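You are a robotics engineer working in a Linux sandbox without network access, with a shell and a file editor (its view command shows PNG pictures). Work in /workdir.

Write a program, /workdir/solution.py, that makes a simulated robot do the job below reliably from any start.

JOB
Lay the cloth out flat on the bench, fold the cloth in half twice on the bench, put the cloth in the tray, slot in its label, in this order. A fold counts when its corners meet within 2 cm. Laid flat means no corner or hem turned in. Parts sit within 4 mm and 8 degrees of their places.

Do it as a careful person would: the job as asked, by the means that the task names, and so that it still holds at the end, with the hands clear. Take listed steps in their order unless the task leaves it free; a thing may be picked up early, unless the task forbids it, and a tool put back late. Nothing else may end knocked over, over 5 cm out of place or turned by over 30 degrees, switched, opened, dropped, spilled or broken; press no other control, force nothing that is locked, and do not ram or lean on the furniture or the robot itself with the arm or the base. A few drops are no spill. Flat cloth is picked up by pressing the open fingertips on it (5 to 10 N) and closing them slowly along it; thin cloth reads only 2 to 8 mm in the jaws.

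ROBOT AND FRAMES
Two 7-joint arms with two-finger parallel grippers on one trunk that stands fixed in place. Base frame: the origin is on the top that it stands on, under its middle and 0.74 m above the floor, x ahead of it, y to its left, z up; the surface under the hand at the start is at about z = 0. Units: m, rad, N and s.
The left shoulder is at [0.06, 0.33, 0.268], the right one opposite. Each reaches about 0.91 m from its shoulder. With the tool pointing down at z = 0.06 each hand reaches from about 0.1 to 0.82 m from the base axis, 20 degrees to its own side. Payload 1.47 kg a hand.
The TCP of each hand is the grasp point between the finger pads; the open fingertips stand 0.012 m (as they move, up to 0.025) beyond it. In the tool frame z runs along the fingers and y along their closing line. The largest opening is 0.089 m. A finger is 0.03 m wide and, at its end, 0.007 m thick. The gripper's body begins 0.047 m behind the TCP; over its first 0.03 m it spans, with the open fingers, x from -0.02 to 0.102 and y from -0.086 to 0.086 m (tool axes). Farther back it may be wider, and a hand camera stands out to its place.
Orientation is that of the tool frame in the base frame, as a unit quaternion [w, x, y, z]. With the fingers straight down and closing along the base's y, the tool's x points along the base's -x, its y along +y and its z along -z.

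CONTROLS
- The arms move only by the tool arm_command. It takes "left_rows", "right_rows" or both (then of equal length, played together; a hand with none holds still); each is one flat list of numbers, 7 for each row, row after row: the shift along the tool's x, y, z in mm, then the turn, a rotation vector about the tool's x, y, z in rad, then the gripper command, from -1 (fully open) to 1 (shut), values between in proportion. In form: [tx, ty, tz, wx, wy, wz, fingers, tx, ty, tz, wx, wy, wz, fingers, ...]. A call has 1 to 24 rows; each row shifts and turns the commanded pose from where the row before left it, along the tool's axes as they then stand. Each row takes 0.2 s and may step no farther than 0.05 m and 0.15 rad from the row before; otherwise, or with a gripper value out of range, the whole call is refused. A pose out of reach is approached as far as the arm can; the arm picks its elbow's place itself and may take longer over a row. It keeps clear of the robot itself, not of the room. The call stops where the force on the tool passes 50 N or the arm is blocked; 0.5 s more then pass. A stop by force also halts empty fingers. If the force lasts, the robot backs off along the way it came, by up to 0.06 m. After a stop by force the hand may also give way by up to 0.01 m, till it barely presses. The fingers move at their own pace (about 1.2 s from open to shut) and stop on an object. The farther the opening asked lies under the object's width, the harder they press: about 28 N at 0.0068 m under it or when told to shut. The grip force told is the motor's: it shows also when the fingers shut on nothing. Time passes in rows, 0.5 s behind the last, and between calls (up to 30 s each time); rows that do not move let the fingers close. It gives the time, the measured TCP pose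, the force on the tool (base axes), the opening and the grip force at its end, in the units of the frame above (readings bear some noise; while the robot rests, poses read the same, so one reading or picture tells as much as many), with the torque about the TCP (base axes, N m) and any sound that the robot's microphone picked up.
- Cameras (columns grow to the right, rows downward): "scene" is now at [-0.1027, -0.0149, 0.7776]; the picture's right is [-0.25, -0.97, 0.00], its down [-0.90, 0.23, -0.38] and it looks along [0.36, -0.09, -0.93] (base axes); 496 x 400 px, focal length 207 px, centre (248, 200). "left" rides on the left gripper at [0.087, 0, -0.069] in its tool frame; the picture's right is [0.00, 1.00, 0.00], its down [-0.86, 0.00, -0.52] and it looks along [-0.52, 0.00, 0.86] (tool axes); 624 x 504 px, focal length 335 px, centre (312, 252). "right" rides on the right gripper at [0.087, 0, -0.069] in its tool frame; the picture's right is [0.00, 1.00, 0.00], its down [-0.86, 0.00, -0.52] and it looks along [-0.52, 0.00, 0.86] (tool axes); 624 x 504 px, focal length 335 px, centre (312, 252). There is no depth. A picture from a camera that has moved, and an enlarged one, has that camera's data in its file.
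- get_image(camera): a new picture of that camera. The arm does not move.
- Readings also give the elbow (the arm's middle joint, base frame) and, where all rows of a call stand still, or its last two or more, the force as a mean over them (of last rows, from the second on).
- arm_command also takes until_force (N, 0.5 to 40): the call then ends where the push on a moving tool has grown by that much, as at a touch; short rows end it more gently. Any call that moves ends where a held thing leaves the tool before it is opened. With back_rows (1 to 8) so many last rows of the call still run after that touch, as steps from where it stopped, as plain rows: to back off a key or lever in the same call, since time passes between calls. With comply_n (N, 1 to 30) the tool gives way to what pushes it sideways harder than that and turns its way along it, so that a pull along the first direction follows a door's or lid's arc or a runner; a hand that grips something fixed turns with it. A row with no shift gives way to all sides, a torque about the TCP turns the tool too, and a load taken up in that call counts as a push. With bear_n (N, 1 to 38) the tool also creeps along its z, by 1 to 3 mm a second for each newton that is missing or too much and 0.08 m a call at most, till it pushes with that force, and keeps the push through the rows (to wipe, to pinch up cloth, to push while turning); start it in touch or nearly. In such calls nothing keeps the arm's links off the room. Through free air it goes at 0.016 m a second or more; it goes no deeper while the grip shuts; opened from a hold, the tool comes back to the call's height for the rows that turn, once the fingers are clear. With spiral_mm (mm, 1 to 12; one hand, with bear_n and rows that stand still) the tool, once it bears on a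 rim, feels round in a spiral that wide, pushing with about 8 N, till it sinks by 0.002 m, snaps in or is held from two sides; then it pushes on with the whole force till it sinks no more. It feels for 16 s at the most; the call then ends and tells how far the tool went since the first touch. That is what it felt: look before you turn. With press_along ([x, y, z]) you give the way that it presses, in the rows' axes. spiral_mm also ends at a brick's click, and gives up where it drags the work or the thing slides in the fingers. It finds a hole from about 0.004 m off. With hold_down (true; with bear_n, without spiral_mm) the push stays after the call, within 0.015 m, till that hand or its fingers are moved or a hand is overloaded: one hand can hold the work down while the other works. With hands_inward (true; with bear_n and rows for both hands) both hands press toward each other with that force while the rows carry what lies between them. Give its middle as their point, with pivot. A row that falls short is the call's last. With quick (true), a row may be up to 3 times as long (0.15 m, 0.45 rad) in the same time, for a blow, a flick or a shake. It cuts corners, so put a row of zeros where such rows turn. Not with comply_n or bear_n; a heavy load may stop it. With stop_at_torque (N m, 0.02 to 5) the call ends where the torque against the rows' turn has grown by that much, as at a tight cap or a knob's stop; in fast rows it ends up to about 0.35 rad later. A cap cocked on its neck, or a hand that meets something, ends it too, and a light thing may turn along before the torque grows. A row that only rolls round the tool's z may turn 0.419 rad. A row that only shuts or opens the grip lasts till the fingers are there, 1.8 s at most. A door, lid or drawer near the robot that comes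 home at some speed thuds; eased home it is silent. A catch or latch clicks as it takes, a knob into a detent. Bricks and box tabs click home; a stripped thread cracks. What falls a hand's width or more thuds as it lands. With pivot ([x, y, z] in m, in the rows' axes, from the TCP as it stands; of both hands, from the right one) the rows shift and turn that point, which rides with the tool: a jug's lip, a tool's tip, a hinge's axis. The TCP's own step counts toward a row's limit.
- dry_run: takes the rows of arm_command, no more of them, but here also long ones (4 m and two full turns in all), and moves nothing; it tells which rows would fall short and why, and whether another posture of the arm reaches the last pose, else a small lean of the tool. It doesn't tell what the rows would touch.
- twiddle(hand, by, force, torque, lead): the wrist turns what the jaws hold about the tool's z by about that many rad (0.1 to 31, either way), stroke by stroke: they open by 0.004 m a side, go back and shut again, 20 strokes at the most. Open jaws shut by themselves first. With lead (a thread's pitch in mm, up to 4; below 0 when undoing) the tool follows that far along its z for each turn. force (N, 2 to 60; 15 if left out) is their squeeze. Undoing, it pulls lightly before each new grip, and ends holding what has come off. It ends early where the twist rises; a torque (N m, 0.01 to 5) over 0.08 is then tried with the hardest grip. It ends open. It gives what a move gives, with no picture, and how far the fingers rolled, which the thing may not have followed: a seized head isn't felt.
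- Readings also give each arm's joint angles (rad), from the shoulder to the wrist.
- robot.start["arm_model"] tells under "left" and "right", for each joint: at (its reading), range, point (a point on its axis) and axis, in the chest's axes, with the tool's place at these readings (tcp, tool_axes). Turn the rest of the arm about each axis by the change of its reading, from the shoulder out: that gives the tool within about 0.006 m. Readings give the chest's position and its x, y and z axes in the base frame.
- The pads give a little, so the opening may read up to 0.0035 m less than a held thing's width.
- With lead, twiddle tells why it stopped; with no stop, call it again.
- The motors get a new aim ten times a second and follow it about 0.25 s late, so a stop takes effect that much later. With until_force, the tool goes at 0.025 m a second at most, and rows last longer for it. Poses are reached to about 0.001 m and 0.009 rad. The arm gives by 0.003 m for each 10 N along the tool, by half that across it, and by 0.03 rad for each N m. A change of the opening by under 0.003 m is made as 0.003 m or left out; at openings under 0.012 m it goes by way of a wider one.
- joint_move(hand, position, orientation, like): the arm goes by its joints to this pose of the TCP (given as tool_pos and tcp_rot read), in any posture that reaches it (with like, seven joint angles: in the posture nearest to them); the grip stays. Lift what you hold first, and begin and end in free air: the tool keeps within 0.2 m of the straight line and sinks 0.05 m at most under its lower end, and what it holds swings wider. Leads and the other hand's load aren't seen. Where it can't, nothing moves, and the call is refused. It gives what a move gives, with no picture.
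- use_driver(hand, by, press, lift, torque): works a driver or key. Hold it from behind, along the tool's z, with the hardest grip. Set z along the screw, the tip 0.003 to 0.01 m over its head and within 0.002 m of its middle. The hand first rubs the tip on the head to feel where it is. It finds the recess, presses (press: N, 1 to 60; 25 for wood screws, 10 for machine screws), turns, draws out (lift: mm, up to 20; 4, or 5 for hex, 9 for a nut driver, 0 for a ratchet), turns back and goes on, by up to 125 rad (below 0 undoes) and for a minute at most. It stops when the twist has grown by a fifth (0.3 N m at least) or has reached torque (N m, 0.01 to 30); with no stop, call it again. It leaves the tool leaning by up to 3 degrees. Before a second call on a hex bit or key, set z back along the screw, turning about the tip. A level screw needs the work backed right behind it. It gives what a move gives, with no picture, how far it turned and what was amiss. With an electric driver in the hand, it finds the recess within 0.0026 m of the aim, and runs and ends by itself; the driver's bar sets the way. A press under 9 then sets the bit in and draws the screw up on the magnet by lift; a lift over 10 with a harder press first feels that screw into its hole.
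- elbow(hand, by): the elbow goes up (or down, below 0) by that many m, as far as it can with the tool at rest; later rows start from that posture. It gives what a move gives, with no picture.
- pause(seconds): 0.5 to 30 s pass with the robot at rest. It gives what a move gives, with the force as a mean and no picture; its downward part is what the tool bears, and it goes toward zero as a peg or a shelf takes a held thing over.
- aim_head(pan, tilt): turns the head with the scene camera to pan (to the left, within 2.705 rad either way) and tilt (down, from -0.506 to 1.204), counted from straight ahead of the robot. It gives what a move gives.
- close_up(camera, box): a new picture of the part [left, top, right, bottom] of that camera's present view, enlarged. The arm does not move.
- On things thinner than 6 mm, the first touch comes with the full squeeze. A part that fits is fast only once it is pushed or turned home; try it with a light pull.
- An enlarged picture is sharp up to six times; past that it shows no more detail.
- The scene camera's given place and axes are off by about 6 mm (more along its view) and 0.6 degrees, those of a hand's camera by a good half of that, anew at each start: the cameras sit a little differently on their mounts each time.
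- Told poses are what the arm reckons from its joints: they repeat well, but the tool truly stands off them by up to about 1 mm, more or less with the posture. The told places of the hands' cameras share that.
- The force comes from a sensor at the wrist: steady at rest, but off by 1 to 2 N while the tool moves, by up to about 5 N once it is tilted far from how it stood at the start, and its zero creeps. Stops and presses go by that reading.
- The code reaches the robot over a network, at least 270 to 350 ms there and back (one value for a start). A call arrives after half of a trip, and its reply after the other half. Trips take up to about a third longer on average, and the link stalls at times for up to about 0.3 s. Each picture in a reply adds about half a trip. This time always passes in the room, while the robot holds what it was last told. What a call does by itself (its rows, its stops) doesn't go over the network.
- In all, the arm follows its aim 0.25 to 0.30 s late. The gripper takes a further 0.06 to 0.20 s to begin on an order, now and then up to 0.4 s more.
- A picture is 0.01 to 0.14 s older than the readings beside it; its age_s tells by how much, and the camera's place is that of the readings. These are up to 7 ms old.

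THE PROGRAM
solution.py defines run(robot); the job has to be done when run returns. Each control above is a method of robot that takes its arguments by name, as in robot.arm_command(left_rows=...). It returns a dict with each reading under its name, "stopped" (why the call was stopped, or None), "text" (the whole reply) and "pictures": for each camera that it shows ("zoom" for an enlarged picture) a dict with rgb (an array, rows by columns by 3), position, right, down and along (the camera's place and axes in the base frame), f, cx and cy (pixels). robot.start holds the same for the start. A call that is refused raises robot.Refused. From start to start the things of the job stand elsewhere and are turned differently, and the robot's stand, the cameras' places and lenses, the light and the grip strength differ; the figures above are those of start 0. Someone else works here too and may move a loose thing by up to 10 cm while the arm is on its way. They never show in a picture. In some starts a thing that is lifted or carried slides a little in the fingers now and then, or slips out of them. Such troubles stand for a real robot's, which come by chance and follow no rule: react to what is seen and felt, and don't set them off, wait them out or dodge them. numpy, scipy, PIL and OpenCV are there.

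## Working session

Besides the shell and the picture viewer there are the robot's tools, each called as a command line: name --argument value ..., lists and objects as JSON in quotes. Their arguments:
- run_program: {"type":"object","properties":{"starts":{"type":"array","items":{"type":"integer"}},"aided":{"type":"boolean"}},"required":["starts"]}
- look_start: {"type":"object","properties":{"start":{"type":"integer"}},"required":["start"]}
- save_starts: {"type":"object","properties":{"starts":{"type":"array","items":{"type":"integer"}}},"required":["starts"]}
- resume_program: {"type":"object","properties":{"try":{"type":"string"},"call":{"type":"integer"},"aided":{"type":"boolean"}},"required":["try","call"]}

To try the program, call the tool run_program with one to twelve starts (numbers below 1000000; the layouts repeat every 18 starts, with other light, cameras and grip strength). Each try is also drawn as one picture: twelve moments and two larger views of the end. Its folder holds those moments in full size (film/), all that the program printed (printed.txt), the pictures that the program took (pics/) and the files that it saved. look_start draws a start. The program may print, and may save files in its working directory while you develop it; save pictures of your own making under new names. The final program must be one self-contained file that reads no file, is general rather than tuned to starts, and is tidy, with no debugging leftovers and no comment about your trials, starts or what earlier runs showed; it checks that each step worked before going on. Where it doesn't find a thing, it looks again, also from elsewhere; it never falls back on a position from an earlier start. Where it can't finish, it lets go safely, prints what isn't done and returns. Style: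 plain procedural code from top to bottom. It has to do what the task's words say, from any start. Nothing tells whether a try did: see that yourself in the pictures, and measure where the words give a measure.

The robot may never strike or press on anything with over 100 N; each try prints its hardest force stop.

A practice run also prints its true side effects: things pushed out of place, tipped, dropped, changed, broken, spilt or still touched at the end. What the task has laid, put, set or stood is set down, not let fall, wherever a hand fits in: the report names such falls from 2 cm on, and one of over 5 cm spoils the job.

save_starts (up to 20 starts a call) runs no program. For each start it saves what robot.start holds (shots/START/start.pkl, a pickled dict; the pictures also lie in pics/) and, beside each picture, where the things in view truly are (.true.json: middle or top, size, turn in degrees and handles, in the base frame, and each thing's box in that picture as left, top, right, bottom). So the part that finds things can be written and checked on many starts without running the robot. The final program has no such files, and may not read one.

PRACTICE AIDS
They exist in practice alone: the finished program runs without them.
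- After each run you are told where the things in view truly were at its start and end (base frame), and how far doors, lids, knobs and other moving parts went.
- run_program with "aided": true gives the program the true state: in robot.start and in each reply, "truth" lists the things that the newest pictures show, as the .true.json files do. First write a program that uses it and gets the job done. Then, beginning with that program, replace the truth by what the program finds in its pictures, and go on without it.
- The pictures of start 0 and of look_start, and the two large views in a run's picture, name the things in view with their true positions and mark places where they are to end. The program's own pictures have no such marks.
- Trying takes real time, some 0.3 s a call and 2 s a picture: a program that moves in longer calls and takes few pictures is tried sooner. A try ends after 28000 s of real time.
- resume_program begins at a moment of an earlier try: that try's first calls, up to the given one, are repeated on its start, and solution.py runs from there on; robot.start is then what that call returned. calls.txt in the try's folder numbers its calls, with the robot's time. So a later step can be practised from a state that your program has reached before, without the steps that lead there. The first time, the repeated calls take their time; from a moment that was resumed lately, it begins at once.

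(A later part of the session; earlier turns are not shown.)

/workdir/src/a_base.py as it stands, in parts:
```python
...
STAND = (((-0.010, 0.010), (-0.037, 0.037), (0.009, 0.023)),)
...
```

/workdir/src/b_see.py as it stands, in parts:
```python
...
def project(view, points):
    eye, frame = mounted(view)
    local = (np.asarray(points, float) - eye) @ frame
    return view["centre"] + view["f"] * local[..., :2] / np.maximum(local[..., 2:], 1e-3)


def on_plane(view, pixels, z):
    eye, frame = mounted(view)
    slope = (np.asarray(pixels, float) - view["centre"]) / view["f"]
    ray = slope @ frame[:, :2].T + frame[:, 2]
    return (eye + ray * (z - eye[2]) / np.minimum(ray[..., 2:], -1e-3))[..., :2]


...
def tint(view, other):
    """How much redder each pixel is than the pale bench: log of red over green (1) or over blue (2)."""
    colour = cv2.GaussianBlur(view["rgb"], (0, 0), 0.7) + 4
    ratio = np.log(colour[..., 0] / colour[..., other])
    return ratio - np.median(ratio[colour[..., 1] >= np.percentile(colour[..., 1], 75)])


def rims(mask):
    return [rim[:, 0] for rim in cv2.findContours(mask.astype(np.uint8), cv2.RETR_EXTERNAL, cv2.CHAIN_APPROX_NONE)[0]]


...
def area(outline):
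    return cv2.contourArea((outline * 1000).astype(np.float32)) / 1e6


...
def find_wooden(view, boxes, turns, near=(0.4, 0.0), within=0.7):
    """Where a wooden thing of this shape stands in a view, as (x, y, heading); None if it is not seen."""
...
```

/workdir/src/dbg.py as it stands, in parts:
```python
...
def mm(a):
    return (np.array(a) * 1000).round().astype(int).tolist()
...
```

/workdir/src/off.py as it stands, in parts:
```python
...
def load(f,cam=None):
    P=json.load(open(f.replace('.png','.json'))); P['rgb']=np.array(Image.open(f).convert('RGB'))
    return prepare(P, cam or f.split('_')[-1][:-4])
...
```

```bash
cd /workdir/src; cat e_label.py dbg.py t_begin.py t_all.py t_f.py t_g.py t_h.py; cat ../dev/last.sh ../dev/mont.py ../dev/grid.py
```

```text
# ---------------------------------------------------------------- the label

def card_grip(along):
    """The jaws close across a card that lies along this heading; the wrist leans away from the wall behind."""
    return down(-90 + wrap(along - 90, 180), -25)


def take_label():
    """Draw the card out of its stand. Gives where its foot is in the tool's frame."""
    u = axes(state["tray"][2])[0]
    near = state["tray"][:2] + 0.17 * u
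    move({"left": (at(near - 0.087 * u, 0.25), down(state["tray"][2]), OPEN)})
    view = snap("left")
    stand, tray = find_wooden(view, STAND, 2, near, 0.15), find_wooden(view, TRAY, 4)
    if stand is None or tray is None:
        raise Trouble("the label's stand was not found")
    state["tray"] = tray
    dbg("stand", mm(stand[:2] - truth("label card")["centre"][:2]), "tray", mm(tray[:2] - truth("tray")["top"][:2]), "%.1f %.1f" % (wrap(stand[2], 180), wrap(tray[2])))  #DBG
    turn = card_grip(stand[2] + 90)
    move({"left": (at(stand, 0.125), turn, 0.05)})
    again = find_wooden(snap("left"), STAND, 2, stand[:2], 0.12)
    dbg("again", again is not None and (mm(again[:2] - truth("label card")["centre"][:2]), "%.1f" % wrap(again[2], 180)))  #DBG
    if again is not None:
        across = axes(again[2])[0]
        stand = np.r_[stand[:2] + ((again - stand)[:2] @ across) * across, again[2]]
    turn, grip = card_grip(stand[2] + 90), stand[:2] + 0.008 * axes(wrap(stand[2], 180))[1]
    move({"left": (at(grip, 0.11), turn, 0.03)}, {"left": (at(grip, 0.07), turn)}, step=0.015)
    set_jaws(["left"], 0.0)
    here, turn = pose("left")
    rise(["left"], 0.135, 0.012)
    if width("left") < 0.0007:
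        raise Trouble("the label was not gripped")
    return turn.T @ (at(stand, 0.009) - here)


def slot_label(foot):
    """Feel for the holder's back plate, then for the ends of its slot, and slide the card home."""
    tray = state["tray"]
    u, v = axes(tray[2])
    turn = card_grip(tray[2] + 90)
    move({"left": (at(tray[:2] - 0.06 * u - 0.03 * v, 0.26), turn)})
    again = find_wooden(snap("left"), TRAY, 4)
    dbg("tray again", again is not None and (mm(again[:2] - truth("tray")["top"][:2]), "%.1f" % wrap(again[2])))  #DBG
    if again is not None:
        tray = np.r_[tray[:2] + ((again - tray)[:2] @ u) * u, again[2]]
    u, v = axes(tray[2])
    turn, slot = card_grip(tray[2] + 90), tray[:2] - 0.1086 * u

    def feel(across, along):
        point = slot + across * u + along * v
        move({"left": (at(point, 0.069) - turn @ foot, turn)}, step=0.03)
        play(route([{"left": (at(point, 0.033) - turn @ foot, turn)}], 0.002), until_force=4)
        height = (pose("left")[0] + pose("left")[1] @ foot)[2]
        snap("left"); dbg("feel", mm([across, along]), "foot", (((pose("left")[0] + pose("left")[1] @ foot)[:2] - slot) * 1000).round(1), "h %.1f" % (height * 1000), mm(truth("label card")["centre"]))  #DBG
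        if abs(height - 0.039) > 0.003:
            move({"left": (pose("left")[0] + [0, 0, 0.069 - height], turn)}, step=0.012)
        return height

    across, offsets = -0.0025, [0.0013 * k * s for k in range(1, 5) for s in (1, -1)]
    along = 0.0
    for _ in range(16):
        height = feel(across, along)
        if abs(height - 0.039) <= 0.003:
            break
        if height > 0.0625 or height < 0.036:
            across += 0.001
        elif offsets:
            along = offsets.pop(0)
    else:
        raise Trouble("the label did not go into its slot")
    set_jaws(["left"], 0.02)
    rise(["left"], 0.17, 0.015)
    park_left()
    snap("left"); say("card", mm(truth("label card")["centre"]), truth("label card")["tilt"], truth("label card")["yaw"])  #DBG


def dbg(*a):
    np.set_printoptions(precision=4, suppress=True, linewidth=200)
    with open("log.txt", "a") as f: print("[%.0f]" % state["now"]["time"], *a, file=f)
def say(*a):
    dbg(*a); print(*a)
def truth(name="cloth"):
    t = state["now"].get("truth")
    if not t: return None
    for x in (t["things"] if isinstance(t, dict) else t):
        if x["name"] == name: return x
def mm(a):
    return (np.array(a) * 1000).round().astype(int).tolist()
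def dbgt(tag):
    c = truth()
    if c:
        C = np.array(c["own_corners"]); D = np.linalg.norm(C[:, None] - C[None], axis=2)
        others = [(mm(t["centre"]), t["yaw"]) for t in state["now"]["truth"] if t["name"] in ("tray", "label card") and "centre" in t]
        if others != state.get("others", others): dbg("OTHERS", state["others"], "->", others)
        state["others"] = others
        dbg("  TRUE", tag, "open %.2f top %.3f" % (c["lies_open"], c["top_z"]), mm(C), "sides", mm(sides(C)), "max %.0f" % (D.max() * 1000))
def dzoom(hand, view, point, w):
    u, v = project(view, point); h = w * 0.7
    H, W = view["rgb"].shape[:2]
    u = np.clip(u, w / 2 + 1, W - 1 - w / 2); v = np.clip(v, h / 2 + 1, H - 1 - h / 2)
    return prepare(call("close_up", camera=hand, box=[int(u - w / 2), int(v - h / 2), int(u + w / 2), int(v + h / 2)])["pictures"]["zoom"], hand)
def dhand(tag, hands=BOTH):
    n = state["now"]
    for h in hands: dbg("  ", tag, h, n[h + "_tool_pos"], "F", n[h + "_wrist_force"], "w", n[h + "_grip_width"], "q", n[h + "_joint angles"])
def rel(tag):
    C = np.array(truth()["own_corners"]); D = np.linalg.norm(C[:, None] - C[None], axis=2)
    say("%-10s" % tag, "mean", mm(C.mean(0)), "rel", mm(C - C.mean(0)), "pairs %.0f %.0f max %.0f top %.0f" % (D[0, 3] * 1000, D[1, 2] * 1000, D.max() * 1000, truth()["top_z"] * 1000))
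def dpull(tag):
    l, r = pose("left")[0], pose("right")[0]; d = unit(l - r); n = state["now"]
    dbg("   %s apart %.1f pull %.1f %.1f w %.1f %.1f z %.0f %.0f" % (tag, np.linalg.norm(l - r) * 1000, -np.dot(n["left_wrist_force"], d), np.dot(n["right_wrist_force"], d), width("left") * 1000, width("right") * 1000, l[2] * 1000, r[2] * 1000))
def strip(tag):
    C = np.array(truth()["own_corners"]); v = unit((C[1] + C[2] - C[0] - C[3])[:2]); u = np.array([v[1], -v[0]])
    e = lambda a, b: mm([(C[a] - C[b])[:2] @ u, (C[a] - C[b])[:2] @ v])
    say("%-10s" % tag, "top-bottom (ahead, left): right", e(0, 3), "left", e(1, 2), "len", mm(sides(C)[[0, 2]]), "top %.0f" % (truth()["top_z"] * 1000))
_call = call
def call(control, **args):
    reply = _call(control, **args)
    if state.get("trace") is not None and control == "arm_command":
        o, u, v = state["trace"]; out = []
        for h in BOTH:
            p, r = pose(h); n = state["now"]
            out.append("%s u %.1f v %.1f z %.1f roll %.0f yaw %.0f Fu %.1f Fv %.1f Fz %.1f w %.1f" % (h[0], (p[:2] - o) @ u * 1000, (p[:2] - o) @ v * 1000, p[2] * 1000, r[:2, 2] @ u * 1000, r[:2, 0] @ u * 1000,
                       np.dot(n[h + "_wrist_force"][:2], u), np.dot(n[h + "_wrist_force"][:2], v), n[h + "_wrist_force"][2], width(h) * 1000))
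        dbg(" | ".join(out))
    return reply
def dry(*stops):
    rows = {}
    for hand in stops[0]:
        place, turn = pose(hand); rows[hand + "_rows"] = []
        for stop in stops:
            p, r = stop[hand][:2]
            rows[hand + "_rows"] += [*(turn.T @ (p - place) * 1000), *Rotation.from_matrix(turn.T @ r).as_rotvec(), float(np.clip(1 - 2 * state["opening"][hand] / OPEN, -1, 1))]
            place, turn = p, r
    return state["robot"].dry_run(**{k: [float(x) for x in r] for k, r in rows.items()})["text"]
def local(tag, u, cam="left"):
    snap(cam); C = np.array(truth()["own_corners"]); D = np.linalg.norm(C[:, None] - C[None], axis=2); R = C - C.mean(0)
    say("%-8s" % tag, "along", mm(R[:, :2] @ u), "lat", mm(R[:, :2] @ [-u[1], u[0]]), "z", mm(R[:, 2]), "rot %.0f max %.0f top %.0f" % ((R[0] - R[1] + R[3] - R[2])[:2] @ [-u[1], u[0]] * 500, D.max() * 1000, truth()["top_z"] * 1000))
def T(name, default):
    return globals().get("PAR", {}).get(name, default)


def begin(robot):
    state.update(robot=robot, now=dict(robot.start), opening={h: robot.start[h + "_grip_width"] for h in BOTH},
                 mount={camera: np.zeros(6) for camera in ("left", "right", "scene")}, misfit={h: 1.5 for h in BOTH})

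def resume(robot):
    begin(robot)
    for h in BOTH:
        if robot.start[h + "_finger_force"] > 2: state["opening"][h] = 0.0
    y = 0.41 if truth("bench")["top"][1] > 0 else 0.01
    state["tray"] = np.array([0.38, y, 0.0])

def tquad():
    return np.array(truth()["own_corners"])[:, :2]

def run(robot):
    begin(robot)
    find_tray()
    outline = find_cloth()
    outline = lay_flat(outline); dbg("flat?", is_flat(outline))
    outline, ahead = first_fold(outline)
    outline = turn_strip(outline, ahead)
    put_in_tray(second_fold(outline))
    slot_label(take_label())

def run(robot):
    resume(robot)
    outline = see_cloth(work_place())
    outline, ahead = first_fold(outline)
    outline = turn_strip(outline, ahead)
    second_fold(outline)

def run(robot):
    resume(robot)
    snap("left")
    outline = second_fold(see_cloth(work_place() + [0.02, 0.06], 0.28))
    if T("TRAY", 1): put_in_tray(outline)

def run(robot):
    resume(robot)
    put_in_tray(cloth_outline(snap("right"), 0.006)[0])
#!/bin/bash
D=${D:-$(ls -d /workdir/runs/* | tail -1)}
grep -vE "calibrate|touch|  pinch (left|right)|swing|find " $D/log.txt | cut -c1-${1:-170}
import sys,glob,os
from PIL import Image, ImageDraw
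out=sys.argv[1]; cols=int(sys.argv[2]); sc=float(sys.argv[3]); files=sys.argv[4:]
ims=[Image.open(f).convert('RGB') for f in files]
w=int(max(i.width for i in ims)*sc); h=int(max(i.height for i in ims)*sc)
W=Image.new('RGB',(w*cols,h*((len(ims)+cols-1)//cols)))
for k,(i,f) in enumerate(zip(ims,files)):
    i=i.resize((int(i.width*sc),int(i.height*sc)),Image.LANCZOS)
    d=ImageDraw.Draw(i); t='/'.join(f.split('/')[-3:]).replace('/pics/',' ').replace('.png','')
    d.rectangle([0,0,6*len(t)+4,12],fill=(0,0,0)); d.text((2,0),t,fill=(0,255,255))
    W.paste(i,((k%cols)*w,(k//cols)*h))
W.save('/workdir/pics/'+out+'.png')
import sys, glob
from PIL import Image
# grid.py cols crop(l,t,r,b) scale run:slice ...
cols=int(sys.argv[1]); box=eval(sys.argv[2]); sc=float(sys.argv[3]); ims=[]
for a in sys.argv[4:]:
    r,sl=a.split("@"); f=sorted(glob.glob("/workdir/runs/%s*/pics/*.png"%r)); f=eval("f[%s]"%sl)
    ims+=[Image.open(x).convert("RGB").resize((624,504)).crop(box) for x in (f if isinstance(f,list) else [f])]
w,h=ims[0].size; W=Image.new("RGB",(w*cols,h*((len(ims)+cols-1)//cols)))
for i,m in enumerate(ims): W.paste(m,(w*(i%cols),h*(i//cols)))
W.resize((int(W.width*sc),int(W.height*sc)),Image.LANCZOS).save("/workdir/pics/m.png")
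```

```bash
cd /workdir; cat src/off.py; ls runs/115_start41 runs/115_start41/pics | head -60; python3 dev/mont.py m 3 0.8 runs/115_start41/pics/109_left.png runs/115_start44/pics/107_left.png runs/115_start45/pics/110_left.png runs/115_start40/pics/144_left.png runs/115_start40/pics/148_left.png runs/115_start43/pics/00[0-9]_right.png | head; ls runs/115_start43/pics; ls shots; du -sh runs
```

```text
import json, glob, time, pickle, re
from PIL import Image
for f in ('a_base','b_see','dbg'): exec(open('/workdir/src/%s.py'%f).read())
np.set_printoptions(precision=3,suppress=True,linewidth=200)
class Rb: pass
rb=Rb(); rb.start=pickle.load(open('/workdir/shots/0/start.pkl','rb'))
def reset():
    state.update(robot=rb, now={'time':0}, mount={c: np.zeros(6) for c in ("left","right","scene")}, misfit={h:1.5 for h in BOTH})
reset()
def load(f,cam=None):
    P=json.load(open(f.replace('.png','.json'))); P['rgb']=np.array(Image.open(f).convert('RGB'))
    return prepare(P, cam or f.split('_')[-1][:-4])
def true_corners(d,tag):
    l=[l for l in open(d+'/printed.txt') if 'TRUE '+tag in l][-1]
    return np.array(eval(re.search(r'\[\[.*\]\]',l).group(0)))/1000
runs/115_start41:
calls.txt
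film
film.png
log.txt
pics
printed.txt
solution.py

runs/115_start41/pics:
000_left.json
000_left.png
000_right.json
000_right.png
000_scene.json
000_scene.png
002_left.json
002_left.png
006_right.json
006_right.png
016_right.json
016_right.png
020_left.json
020_left.png
021_right.json
021_right.png
033_left.json
033_left.png
034_right.json
034_right.png
036_left.json
036_left.png
037_right.json
037_right.png
040_left.json
040_left.png
041_right.json
041_right.png
051_right.json
051_right.png
059_right.json
059_right.png
064_left.json
064_left.png
065_right.json
065_right.png
076_right.json
076_right.png
078_left.json
078_left.png
085_left.json
085_left.png
089_right.json
089_right.png
093_left.json
093_left.png
099_left.json
099_left.png
106_left.json
106_left.png
000_left.json
000_left.png
000_right.json
000_right.png
000_scene.json
000_scene.png
002_left.json
002_left.png
006_right.json
006_right.png
0
1
10
11
12
13
14
15
16
17
2
3
4
5
6
7
8
9
1.5G	runs
```

View /workdir/pics/m.png

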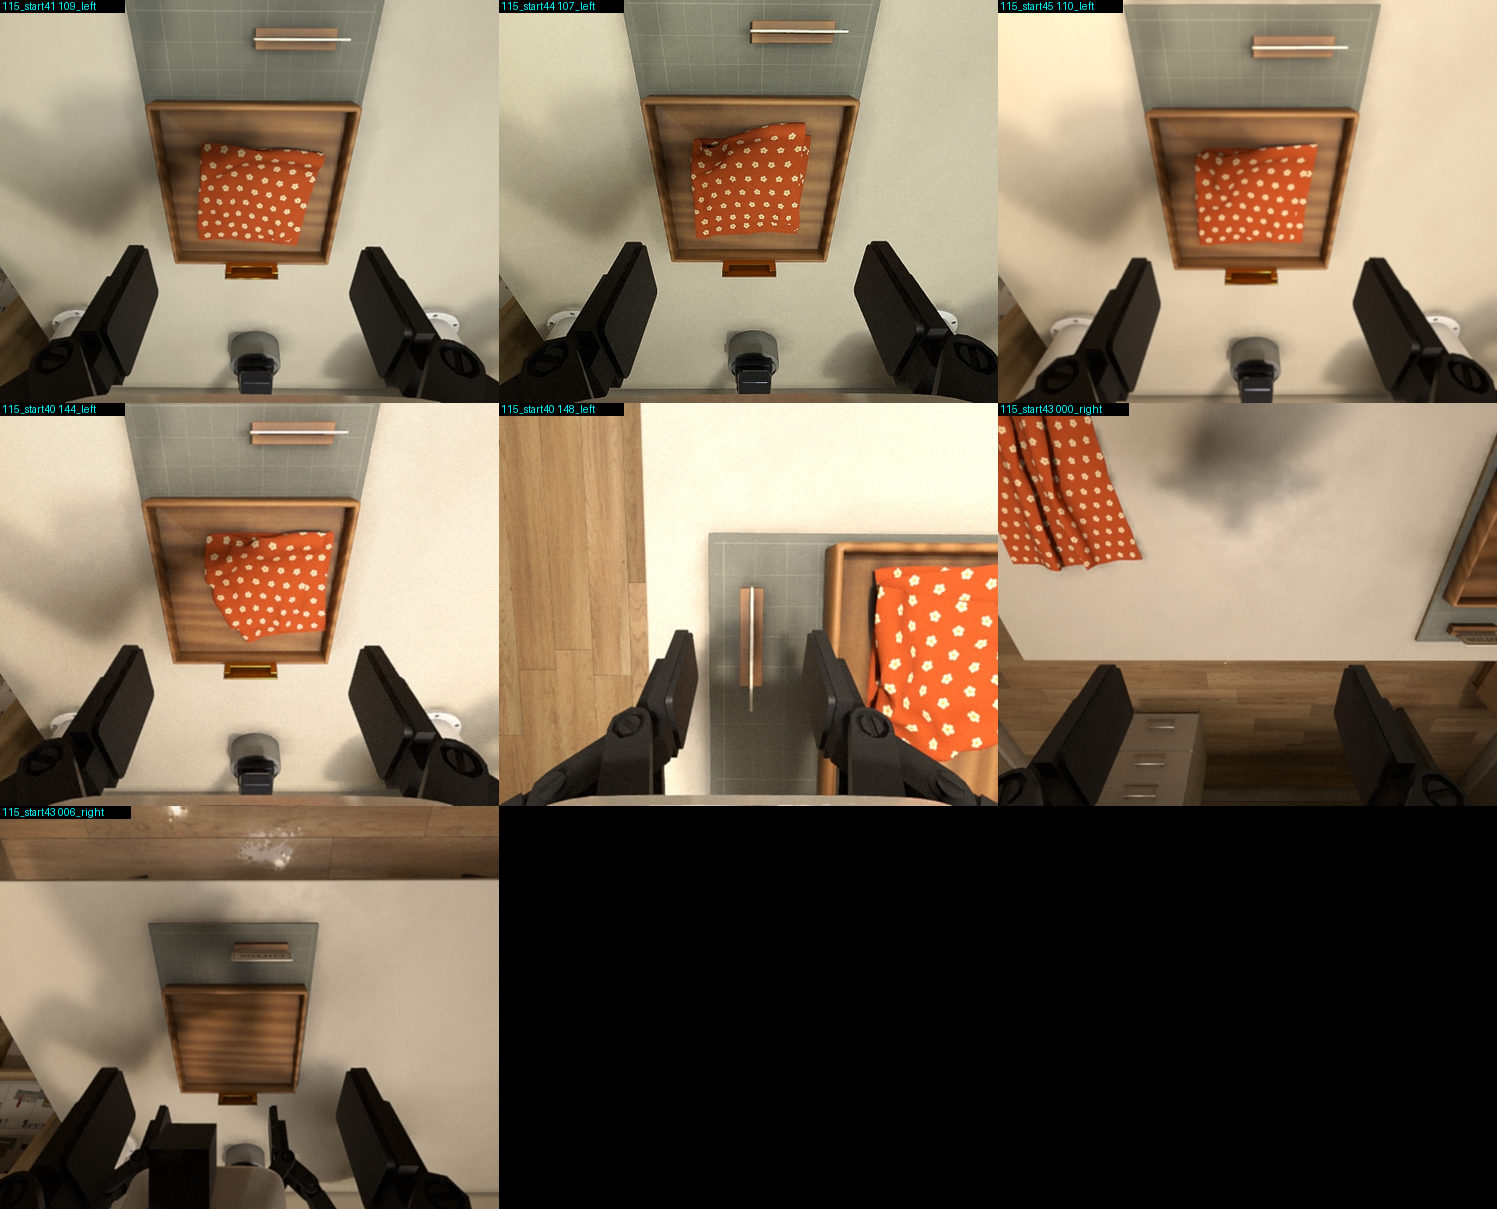

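```bash
cd /tmp; cat > /tmp/t1.py <<'E'
exec(open('/workdir/src/off.py').read())
def dbg(*a): print(*a)
ims=[]
for f in "115_start41/pics/109_left 115_start44/pics/107_left 115_start45/pics/110_left 115_start40/pics/144_left 115_start40/pics/148_left 115_start42/pics/1*_left".split():
  for g in sorted(glob.glob('/workdir/runs/'+f+'.png'))[:3]:
    v=load(g); print(g)
    r=find_wooden(v,STAND,2,(0.55,-0.03),0.15)
    b=tint(v,2); p=project(v,[0.55,-0.03,0.02]).astype(int)
    x0=max(0,p[0]-90); y0=max(0,p[1]-70)
    crop=lambda a: cv2.resize(a[y0:y0+140,x0:x0+180],None,fx=2,fy=2,interpolation=cv2.INTER_NEAREST)
    lev=((b>0.25)*80+(b>0.35)*80+(b>0.45)*80).astype(np.uint8)
    ims.append(np.r_[crop(v['rgb'].astype(np.uint8)),crop(np.dstack([lev]*3))])
Image.fromarray(np.concatenate(ims[:5],1)).save('/workdir/pics/m.png')
E
python3 /tmp/t1.py; tail -30 /workdir/runs/115_start40/log.txt | cut -c1-200;  tail -30 /workdir/runs/115_start42/log.txt | cut -c1-200; tail -12 /workdir/runs/115_start42/printed.txt | cut -c1-400
```

```text
/workdir/runs/115_start41/pics/109_left.png
find left 1 0.57 [  0.549  -0.031 179.902]
/workdir/runs/115_start44/pics/107_left.png
find left 1 0.55 None
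/workdir/runs/115_start45/pics/110_left.png
find left 1 0.55 None
/workdir/runs/115_start40/pics/144_left.png
find left 1 0.64 [  0.553  -0.031 180.032]
/workdir/runs/115_start40/pics/148_left.png
find left 1 0.57 [  0.551  -0.035 180.015]
/workdir/runs/115_start42/pics/104_left.png
find left 1 0.55 None
[168] aim -5 cr 9 w [[3, 8], [3, 8], [3, 8]] dent [6, 5]
[180] STOP stopped in row 3 (right hand): the held thing left the tool; the commanded pose is now the measured one
[194] uneven [ 0.41 -0.79]
[195] uneven [ 0.38 -0.55]
[197] uneven [ 0.06 -0.15]
[207] edges [[18, 17, 17, 16, 15, 14, 14, 14, 15, 14, 17, 18, 19, 19, 17, 20, 20, 21], [15, 13, 12, 10, 9, 10, 11, 11, 9, 13, 13, 13, 13, 11, 14, 14, 14, 13]]
[207] aim -1 cr 5 w [[4, 5]] dent [6, 5]
[210] short left [ 0.4068 -0.1948  0.185 ] [-0.0015  0.0031 -0.0096]
[210] hang     along [6, -4, -6, 4] lat [1, -9, 5, 3] z [3, 4, -4, -1] max 16 top 179
[215]    rolled apart 112.3 pull -0.2 -0.5 w 3.6 2.9 z 160 160
[215]    rolled left [0.2837, -0.3985, 0.1603] F [0.0, 0.4, -0.6] w 0.0036 q [0.808, 0.841, 0.456, 1.45, 1.51, 0.581, 2.356]
[215]    rolled right [0.3859, -0.445, 0.1596] F [1.1, 1.3, -0.4] w 0.0029 q [0.162, 0.307, 0.047, 2.18, -0.794, 1.691, 0.84]
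[225] fold 2   along [3, 4, -5, -1] lat [2, -9, 4, 3] z [-1, 2, 1, -1] max 16 top 23
[225]    released left [0.3706, -0.213, 0.1387] F [-0.2, 0.2, -0.7] w 0.0156 q [0.803, 0.424, 0.15, 1.913, 1.014, 0.583, 2.763]
[225]    released right [0.4716, -0.2602, 0.1393] F [1.0, 0.8, -0.5] w 0.0156 q [0.19, 0.457, 0.199, 1.749, -0.386, 1.635, 0.857]
[232] seen [[407, -421], [481, -285], [342, -211], [281, -347]] [154, 158, 150, 146] 0.0210
[232] packet [158, 150, 146, 154] 0.0210
[238] calibrate left [ 0.2  4.1 -2.6 -0.7 -6.5  0.4] 2.45
[238] packet [155, 149, 144, 153] 0.0208
[244] uneven 1.59
[246] scoop 2  along [2, 7, -7, -2] lat [3, -9, 3, 2] z [-2, 1, 1, -2] max 18 top 23
[255] short left [0.3806 0.0707 0.055 ] [-0.0035  0.0023 -0.0069]
[260] in tray  along [-6, 28, -13, -10] lat [1, -4, 0, 2] z [-2, 1, 1, -2] max 40 top 38
[262] find left 1 0.86 [  0.551   -0.0318 180.152 ]
[262] find left 2 0.81 [  0.3804   0.0109 359.8378]
[262] stand [1, -2] tray [0, 1] 0.2 -0.2
[266] find left 1 0.56 [  0.5512  -0.0311 180.0418]
[266] again ([1, -1], '0.0')
[272] STOP stopped in row 5 (left hand): the held thing left the tool; the commanded pose is now the measured one
[272] short left [ 0.5507 -0.0235  0.135 ] [ 0.0001 -0.0005 -0.0127]
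[201] short left [ 0.4116 -0.2014  0.185 ] [-0.0002  0.0034 -0.0091]
[201] hang     along [4, -3, -3, 1] lat [-1, -6, 3, 5] z [2, 1, -4, 2] max 12 top 178
[206]    rolled apart 117.5 pull -0.3 0.0 w 3.2 2.8 z 161 159
[206]    rolled left [0.2814, -0.3983, 0.1606] F [-0.1, 0.4, 0.1] w 0.0032 q [0.853, 0.824, 0.389, 1.456, 1.552, 0.611, 2.361]
[206]    rolled right [0.3882, -0.4472, 0.1589] F [0.0, 0.1, -0.6] w 0.0028 q [-0.01, 0.326, 0.225, 2.162, -0.827, 1.731, 0.867]
[216] fold 2   along [3, 0, -3, 0] lat [3, -11, 2, 5] z [-2, 1, 1, -2] max 16 top 26
[216]    released left [0.3665, -0.2129, 0.1389] F [-0.2, -0.2, -0.2] w 0.016 q [0.876, 0.415, 0.077, 1.918, 1.038, 0.595, 2.766]
[216]    released right [0.473, -0.2628, 0.14] F [0.2, 0.0, -0.2] w 0.016 q [0.014, 0.478, 0.4, 1.745, -0.45, 1.66, 0.918]
[223] calibrate right [ 2.5  4.9 -2.4  1.2  1.3 -1.4] 0.28
[223] seen [[415, -413], [479, -285], [340, -214], [288, -352]] [143, 156, 147, 141] 0.0204
[223] packet [156, 147, 141, 143] 0.0204
[229] packet [155, 146, 140, 144] 0.0206
[235] uneven 1.78
[238] scoop 5  along [2, 2, -4, 0] lat [3, -9, 2, 5] z [-2, 1, 1, -2] max 15 top 31
[252] in tray  along [-1, 12, -9, -2] lat [5, -11, -1, 6] z [-2, 1, 1, -1] max 23 top 37
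[253] find left 1 0.56 [ 0.5485 -0.031   0.0994]
[253] find left 2 0.93 [0.3776 0.0098 0.0478]
[253] stand [-1, -1] tray [-2, 0] 0.1 0.0
[257] find left 1 0.55 None
[257] again False
[266] find left 2 0.63 [0.3768 0.0105 0.0296]
[266] tray again ([-2, 0], '0.0')
[270] feel [-2, 0] foot [-3.4 -1.1] h 64.8 [266, 11, 91]
[274] feel [-2, 0] foot [-1.3  0.2] h 64.3 [268, 11, 91]
[279] feel [0, 0] foot [-0.2  0.1] h 64.7 [269, 11, 91]
[284] feel [0, 0] foot [1.2 0.3] h 59.5 [270, 12, 86]
[288] feel [0, 1] foot [0.9 0.6] h 59.5 [270, 12, 86]
[296] feel [0, -1] foot [ 0.8 -1.8] h 38.5 [270, 10, 65]
[300] STOP stopped in row 5 (left hand): the arm was blocked (upper arm on something outside); the commanded pose is now the measured one
[300] short left [0.2688 0.0173 0.17  ] [-0.0011  0.0006 -0.0116]
  File "solution.py", line 795, in run
    slot_label(take_label())
    ~~~~~~~~~~^^^^^^^^^^^^^^
  File "solution.py", line 703, in slot_label
    rise(["left"], 0.17, 0.015)
    ~~~~^^^^^^^^^^^^^^^^^^^^^^^
  File "solution.py", line 130, in rise
    move({h: (at(pose(h)[0], max(z, pose(h)[0][2])), pose(h)[1]) for h in hands}, step=step)
    ~~~~^^^^^^^^^^^^^^^^^^^^^^^^^^^^^^^^^^^^^^^^^^^^^^^^^^^^^^^^^^^^^^^^^^^^^^^^^^^^^^^^^^^^
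  File "solution.py", line 126, in move
    raise Trouble("the %s hand did not get there (%s)" % (hand, stopped or "out of reach"))
<run_path>.Trouble: the left hand did not get there (stopped in row 5 (left hand): the arm was blocked (upper arm on something outside); the commanded pose is now the measured one)Traceback (most recent call last):
  File "/tmp/t1.py", line 12, in <module>
    ims.append(np.r_[crop(v['rgb'].astype(np.uint8)),crop(np.dstack([lev]*3))])
                     ~~~~^^^^^^^^^^^^^^^^^^^^^^^^^^^
  File "/tmp/t1.py", line 10, in <lambda>
    crop=lambda a: cv2.resize(a[y0:y0+140,x0:x0+180],None,fx=2,fy=2,interpolation=cv2.INTER_NEAREST)
                   ~~~~~~~~~~^^^^^^^^^^^^^^^^^^^^^^^^^^^^^^^^^^^^^^^^^^^^^^^^^^^^^^^^^^^^^^^^^^^^^^^
cv2.error: OpenCV(4.12.0) /io/opencv/modules/imgproc/src/resize.cpp:4208: error: (-215:Assertion failed) !ssize.empty() in function 'resize'
```

View /workdir/pics/m.png

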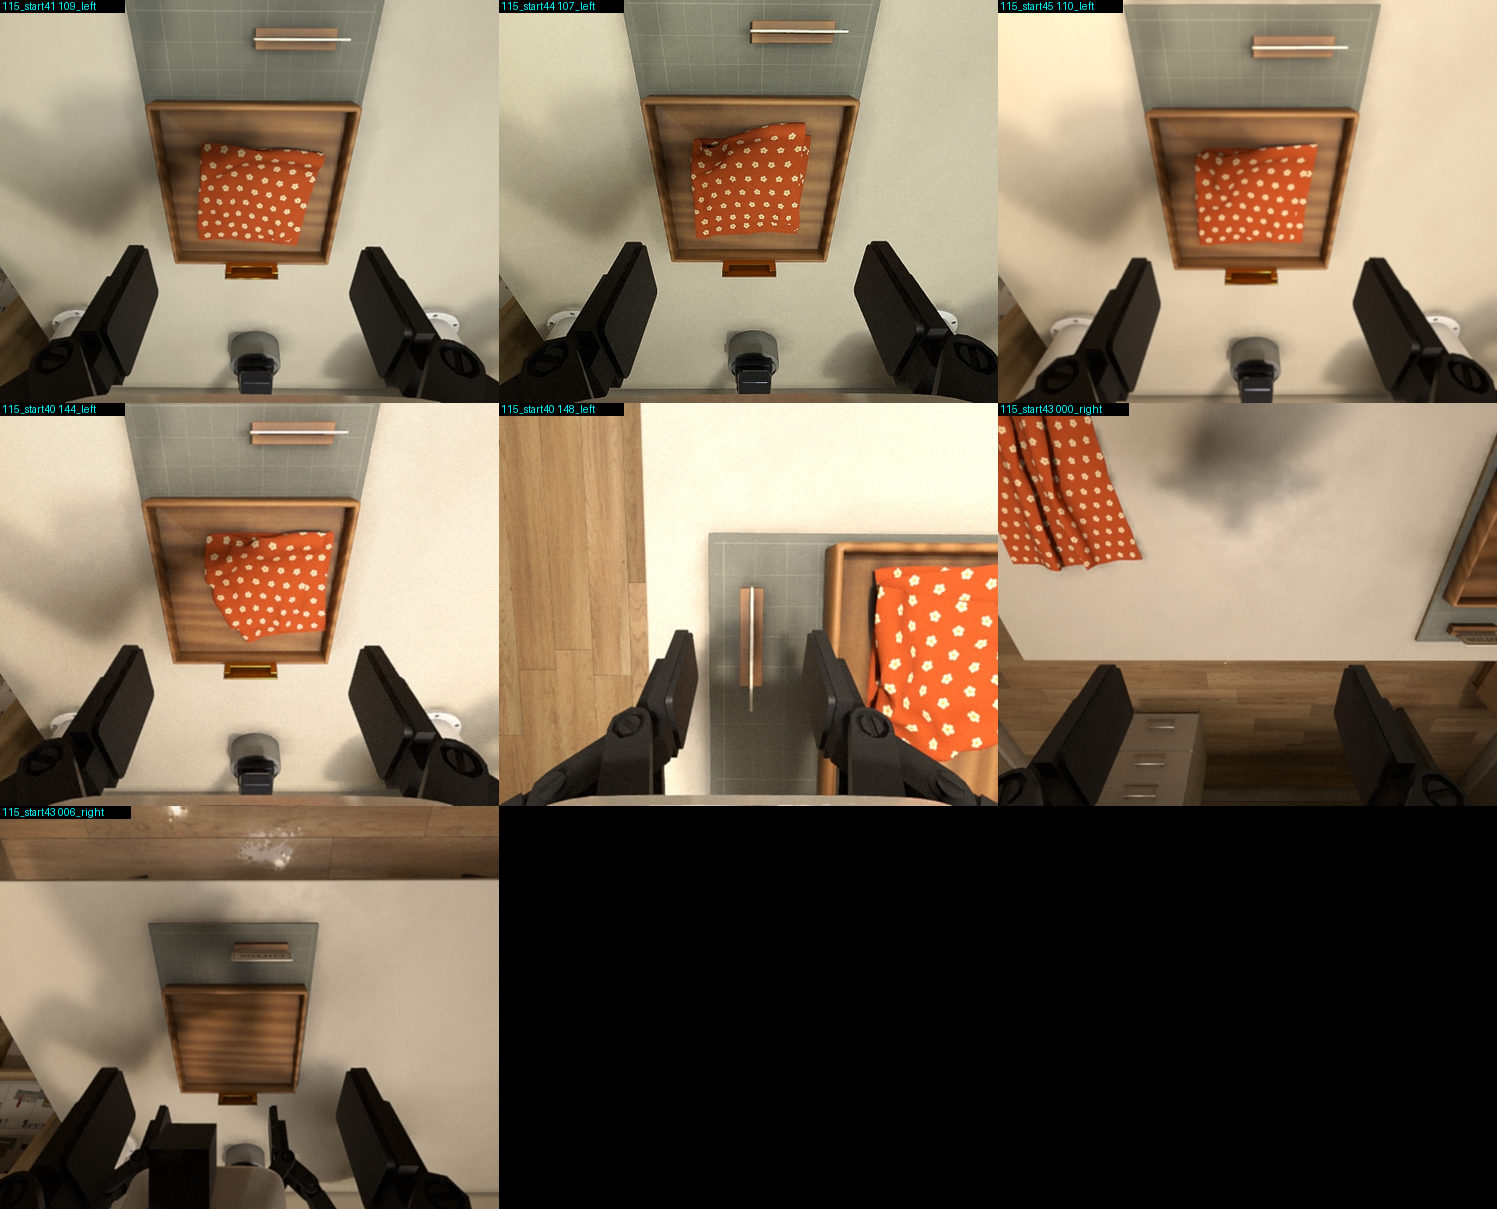

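```bash
cd /tmp; sed -i 's# 115_start42/pics/1\*_left##' t1.py; python3 t1.py; grep -v "^ " /workdir/runs/115_start40/printed.txt | tail -20 | cut -c1-900; tail -8 /workdir/runs/115_start40/calls.txt | cut -c1-300; ls /workdir/runs/115_start40/film
```

```text
/workdir/runs/115_start41/pics/109_left.png
find left 1 0.57 [  0.549  -0.031 179.902]
/workdir/runs/115_start44/pics/107_left.png
find left 1 0.55 None
/workdir/runs/115_start45/pics/110_left.png
find left 1 0.55 None
/workdir/runs/115_start40/pics/144_left.png
find left 1 0.64 [  0.553  -0.031 180.032]
/workdir/runs/115_start40/pics/148_left.png
find left 1 0.57 [  0.551  -0.035 180.015]
turned     top-bottom (ahead, left): right [2, 3] left [-9, -13] len [282, 298] top 14
aim -5 cr 8 w [[3, 10], [3, 10], [3, 10]] dent [6, 4]
aim -5 cr 9 w [[3, 8], [3, 8], [3, 8]] dent [6, 5]
aim -1 cr 5 w [[4, 5]] dent [6, 5]
hang     along [6, -4, -6, 4] lat [1, -9, 5, 3] z [3, 4, -4, -1] max 16 top 179
fold 2   along [3, 4, -5, -1] lat [2, -9, 4, 3] z [-1, 2, 1, -1] max 16 top 23
scoop 2  along [2, 7, -7, -2] lat [3, -9, 3, 2] z [-2, 1, 1, -2] max 18 top 23
in tray  along [-6, 28, -13, -10] lat [1, -4, 0, 2] z [-2, 1, 1, -2] max 40 top 38
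Traceback (most recent call last):
<run_path>.Trouble: the left hand did not get there (stopped in row 5 (left hand): the held thing left the tool; the commanded pose is now the measured one)
115 260.8 s get_image
116 261.9 s arm_command
117 262.2 s get_image
118 266.1 s arm_command
119 266.3 s get_image
120 268.4 s arm_command
121 270.2 s arm_command
122 271.9 s arm_command
00_0s.png
01_24s.png
02_35s.png
03_62s.png
04_79s.png
05_97s.png
06_112s.png
07_139s.png
08_165s.png
09_207s.png
10_232s.png
11_272s.png
```

View /workdir/pics/m.png

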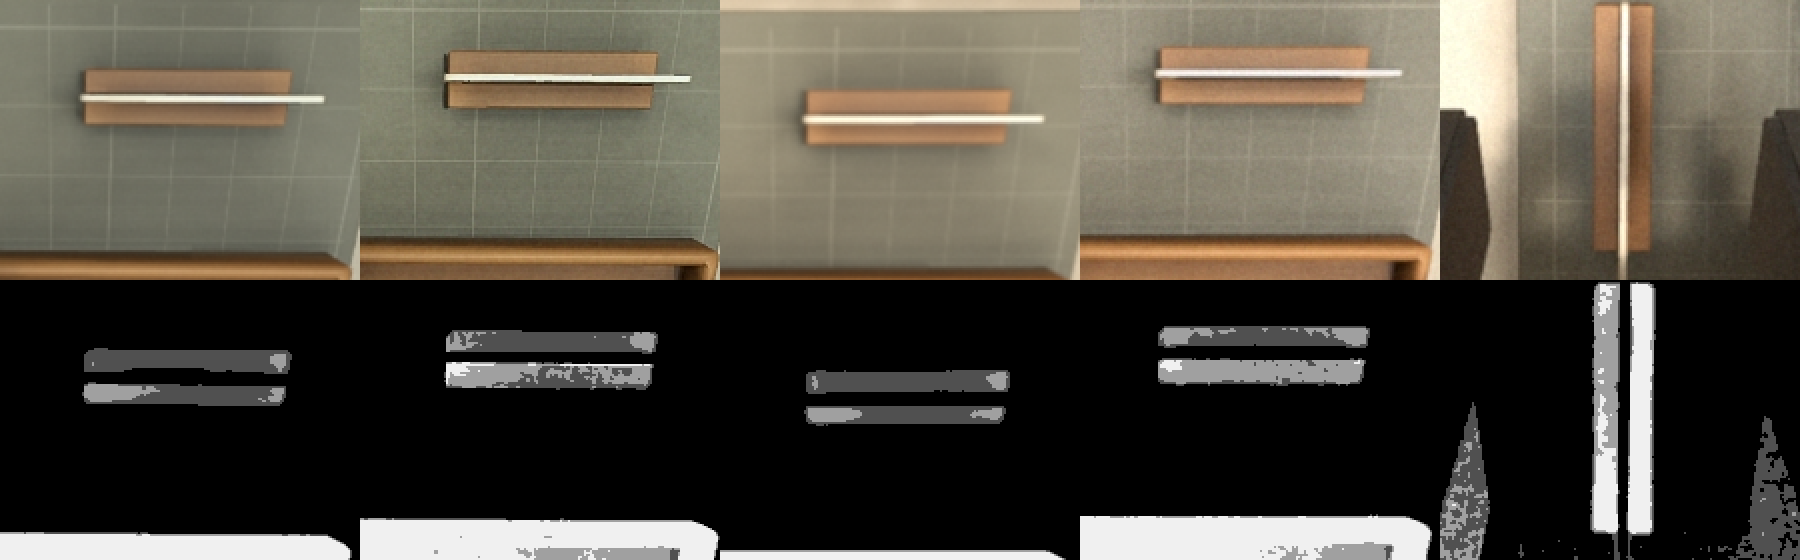

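View /workdir/runs/115_start40/film.png

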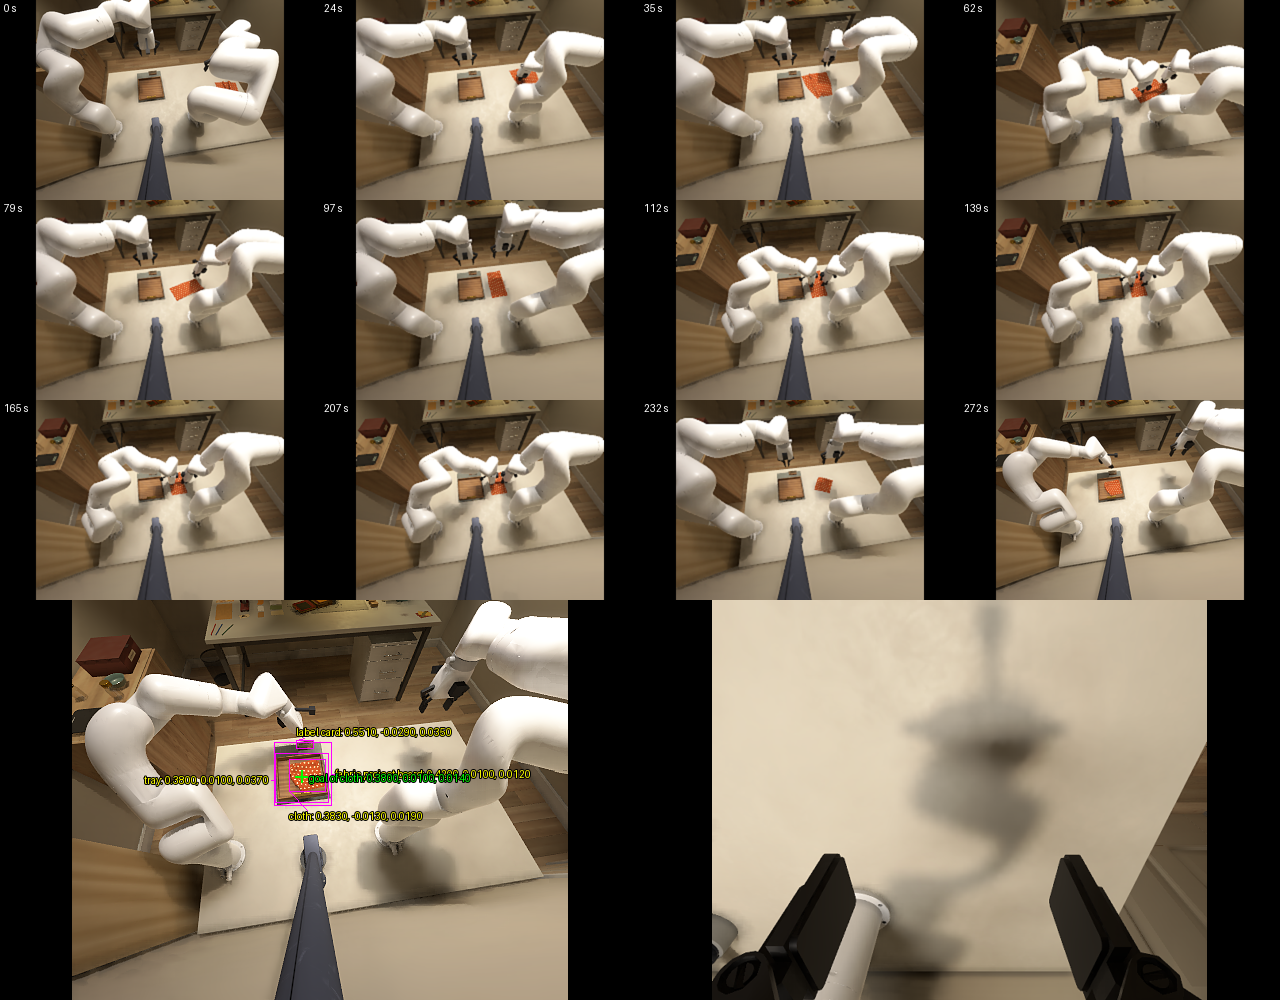

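```bash
cd /tmp; cat > /tmp/t2.py <<'E'
exec(open('/workdir/src/off.py').read())
fs=sorted(glob.glob('/workdir/shots/*/pics/000_*.png'))+sorted(glob.glob('/workdir/runs/115_*/pics/00[0-6]_*.png'))
for f in fs:
    v=load(f); red=tint(v,1)
    count, labels = cv2.connectedComponents((red > 0.52).astype(np.uint8))
    votes = np.bincount(labels[red > 0.68], minlength=count)
    out=[]
    for k in np.argsort(-votes)[:3]:
        if votes[k]<15: break
        rim=np.concatenate(rims(labels==k)); o=on_plane(v,rim,0.0)
        out.append("v%d a%.4f %s t%.2f"%(votes[k],area(o),mm((o.min(0)+o.max(0))/2),np.percentile(red[labels==k],80)))
    print(f[9:].replace('/pics/',' '),' | '.join(out))
E
python3 t2.py
```

```text
shots/0 000_left.png 
shots/0 000_right.png v9232 a0.0110 [306, -674] t0.82
shots/0 000_scene.png v152 a0.0053 [105, -650] t0.74
shots/1 000_left.png 
shots/1 000_right.png v16811 a0.0194 [306, -640] t0.85
shots/1 000_scene.png v49 a0.0029 [108, -693] t0.70
shots/10 000_left.png 
shots/10 000_right.png v10073 a0.0091 [270, -672] t0.81
shots/10 000_scene.png v370 a0.0179 [250, -722] t0.72
shots/11 000_left.png 
shots/11 000_right.png v2583 a0.0023 [324, -647] t0.89
shots/11 000_scene.png v458 a0.0150 [172, -658] t0.75
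shots/12 000_left.png 
shots/12 000_right.png v3515 a0.0027 [317, -687] t0.82
shots/12 000_scene.png v439 a0.0191 [168, -710] t0.73 | v57 a0.0849 [1601, 1290] t0.64
shots/13 000_left.png 
shots/13 000_right.png v6077 a0.0080 [319, -701] t0.81
shots/13 000_scene.png 
shots/14 000_left.png 
shots/14 000_right.png v10742 a0.0129 [299, -700] t0.83
shots/14 000_scene.png v210 a0.0094 [113, -709] t0.71
shots/15 000_left.png 
shots/15 000_right.png v27775 a0.0253 [300, -622] t0.83
shots/15 000_scene.png 
shots/16 000_left.png 
shots/16 000_right.png v16418 a0.0132 [321, -674] t0.84
shots/16 000_scene.png v154 a0.0112 [173, -687] t0.69
shots/17 000_left.png 
shots/17 000_right.png v17989 a0.0182 [331, -688] t0.85
shots/17 000_scene.png v120 a0.0079 [173, -723] t0.69
shots/2 000_left.png v45 a0.0015 [480, 16] t0.64
shots/2 000_right.png v16184 a0.0141 [306, -650] t0.87
shots/2 000_scene.png v131 a0.0046 [115, -633] t0.73
shots/3 000_left.png 
shots/3 000_right.png v24173 a0.0191 [387, -303] t0.89
shots/3 000_scene.png v1625 a0.0434 [281, -289] t0.78
shots/4 000_left.png 
shots/4 000_right.png v11142 a0.0141 [297, -699] t0.82
shots/4 000_scene.png v80 a0.0033 [335, -752] t0.75
shots/5 000_left.png 
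shots/5 000_right.png v7962 a0.0055 [331, -698] t0.84
shots/5 000_scene.png v621 a0.0243 [201, -753] t0.74
shots/6 000_left.png 
shots/6 000_right.png v6725 a0.0049 [348, -699] t0.82
shots/6 000_scene.png v678 a0.0197 [202, -724] t0.76
shots/7 000_left.png 
shots/7 000_right.png v21770 a0.0267 [365, -694] t0.84
shots/7 000_scene.png v34 a0.0035 [212, -733] t0.68
shots/8 000_left.png 
shots/8 000_right.png v17989 a0.0193 [333, -716] t0.83
shots/8 000_scene.png v319 a0.0096 [191, -724] t0.75
shots/9 000_left.png 
shots/9 000_right.png v5654 a0.0065 [292, -696] t0.81
shots/9 000_scene.png v230 a0.0115 [304, -751] t0.72
runs/115_start40 000_left.png 
runs/115_start40 000_right.png v15832 a0.0149 [289, -699] t0.81
runs/115_start40 000_scene.png v86 a0.0101 [306, -727] t0.69 | v18 a0.0064 [2140, -253] t0.70
runs/115_start40 002_left.png v22 a0.0025 [230, 8] t0.64
runs/115_start40 006_right.png v1199 a0.0077 [278, -755] t0.78 | v764 a0.0074 [151, -649] t0.79 | v21 a0.0029 [203, 79] t0.61
runs/115_start41 000_left.png 
runs/115_start41 000_right.png v10991 a0.0146 [306, -731] t0.82
runs/115_start41 000_scene.png v66 a0.0022 [107, -713] t0.77
runs/115_start41 002_left.png 
runs/115_start41 006_right.png v23361 a0.0488 [222, -743] t0.81
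runs/115_start42 000_left.png 
runs/115_start42 000_right.png v8852 a0.0072 [340, -714] t0.82
runs/115_start42 000_scene.png v276 a0.0124 [188, -738] t0.72
runs/115_start42 002_left.png 
runs/115_start42 006_right.png v22019 a0.0477 [239, -740] t0.80
runs/115_start43 000_left.png 
runs/115_start43 000_right.png v20178 a0.0322 [342, -703] t0.81
runs/115_start43 000_scene.png v354 a0.1300 [1672, 1316] t0.69 | v131 a0.0093 [396, -686] t0.72
runs/115_start43 002_left.png 
runs/115_start43 006_right.png v106 a0.0024 [205, 18] t0.69
runs/115_start44 000_left.png 
runs/115_start44 000_right.png v10485 a0.0153 [305, -690] t0.83
runs/115_start44 000_scene.png v448 a0.0215 [311, -729] t0.75 | v86 a0.0155 [1631, 1137] t0.71
runs/115_start44 002_left.png v18 a0.0026 [225, 8] t0.61
runs/115_start44 006_right.png v18599 a0.0502 [231, -709] t0.83
runs/115_start45 000_left.png 
runs/115_start45 000_right.png v13601 a0.0122 [315, -724] t0.86
runs/115_start45 000_scene.png v500 a0.0164 [164, -736] t0.76
runs/115_start45 002_left.png 
```

```bash
cd /tmp; cat > /tmp/t3.py <<'E'
exec(open('/workdir/src/off.py').read())
import sys
ims=[]
for f in sys.argv[1:]:
    v=load('/workdir/runs/'+f); red=tint(v,1)
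    lev=np.dstack([(red>0.68)*255,(red>0.52)*255,(red>0.42)*255]).astype(np.uint8)
    ims.append(np.r_[v['rgb'].astype(np.uint8),lev])
Image.fromarray(np.concatenate(ims,1)).save('/workdir/pics/m.png')
E
ls /workdir/runs/115_start40/pics/*.png | head -12; python3 t3.py 115_start40/pics/006_right.png 115_start40/pics/016_right.png 115_start40/pics/144_left.png; head -20 /workdir/runs/115_start40/log.txt
```

```text
/workdir/runs/115_start40/pics/000_left.png
/workdir/runs/115_start40/pics/000_right.png
/workdir/runs/115_start40/pics/000_scene.png
/workdir/runs/115_start40/pics/002_left.png
/workdir/runs/115_start40/pics/006_right.png
/workdir/runs/115_start40/pics/016_right.png
/workdir/runs/115_start40/pics/020_left.png
/workdir/runs/115_start40/pics/021_right.png
/workdir/runs/115_start40/pics/032_left.png
/workdir/runs/115_start40/pics/033_right.png
/workdir/runs/115_start40/pics/035_left.png
/workdir/runs/115_start40/pics/036_right.png
[0] find scene 2 0.95 [  0.3792   0.0151 180.4214]
[5] calibrate left [-0.3  4.3 -2.4  1.5 -2.7 -0.8] 0.51
[5] find left 2 0.86 [  0.3805   0.0107 359.8971]
[10] calibrate right [ 2.3 -1.2 -2.3  0.4  5.9 -5.3] 0.75
[10] seen [[324, -839], [362, -698], [87, -606], [56, -671]] [146, 291, 72, 317] 0.0151
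[32] calibrate right [ 2.8 -1.3 -2.2 -0.3  2.3 -4.3] 0.29
[32] seen [[538, -381], [518, -110], [242, -217], [264, -373]] [272, 296, 158, 275] 0.0620
[32] flat? False
[38] far corners [540, -382] [520, -112]
[46] uneven [0.35 0.05]
[57]    lifted apart 224.9 pull 0.1 0.5 w 2.3 2.3 z 315 317
[62] far corners [441, -453] [351, -182]
[65] far corners [439, -453] [354, -181]
[68] far corners [437, -452] [359, -178]
[70]    over apart 224.4 pull -0.2 0.3 w 2.3 2.3 z 36 36
[81] seen [[440, -454], [363, -168], [221, -210], [303, -499]] [295, 148, 300, 143] 0.0412
[97] seen [[557, -318], [553, -175], [260, -176], [260, -323]] [142, 294, 147, 296] 0.0408
[97] turned     top-bottom (ahead, left): right [2, 3] left [-9, -13] len [282, 298] top 14
[113] uneven [ 0.03 -0.81]
[114] uneven [ 0.03 -0.69]
```

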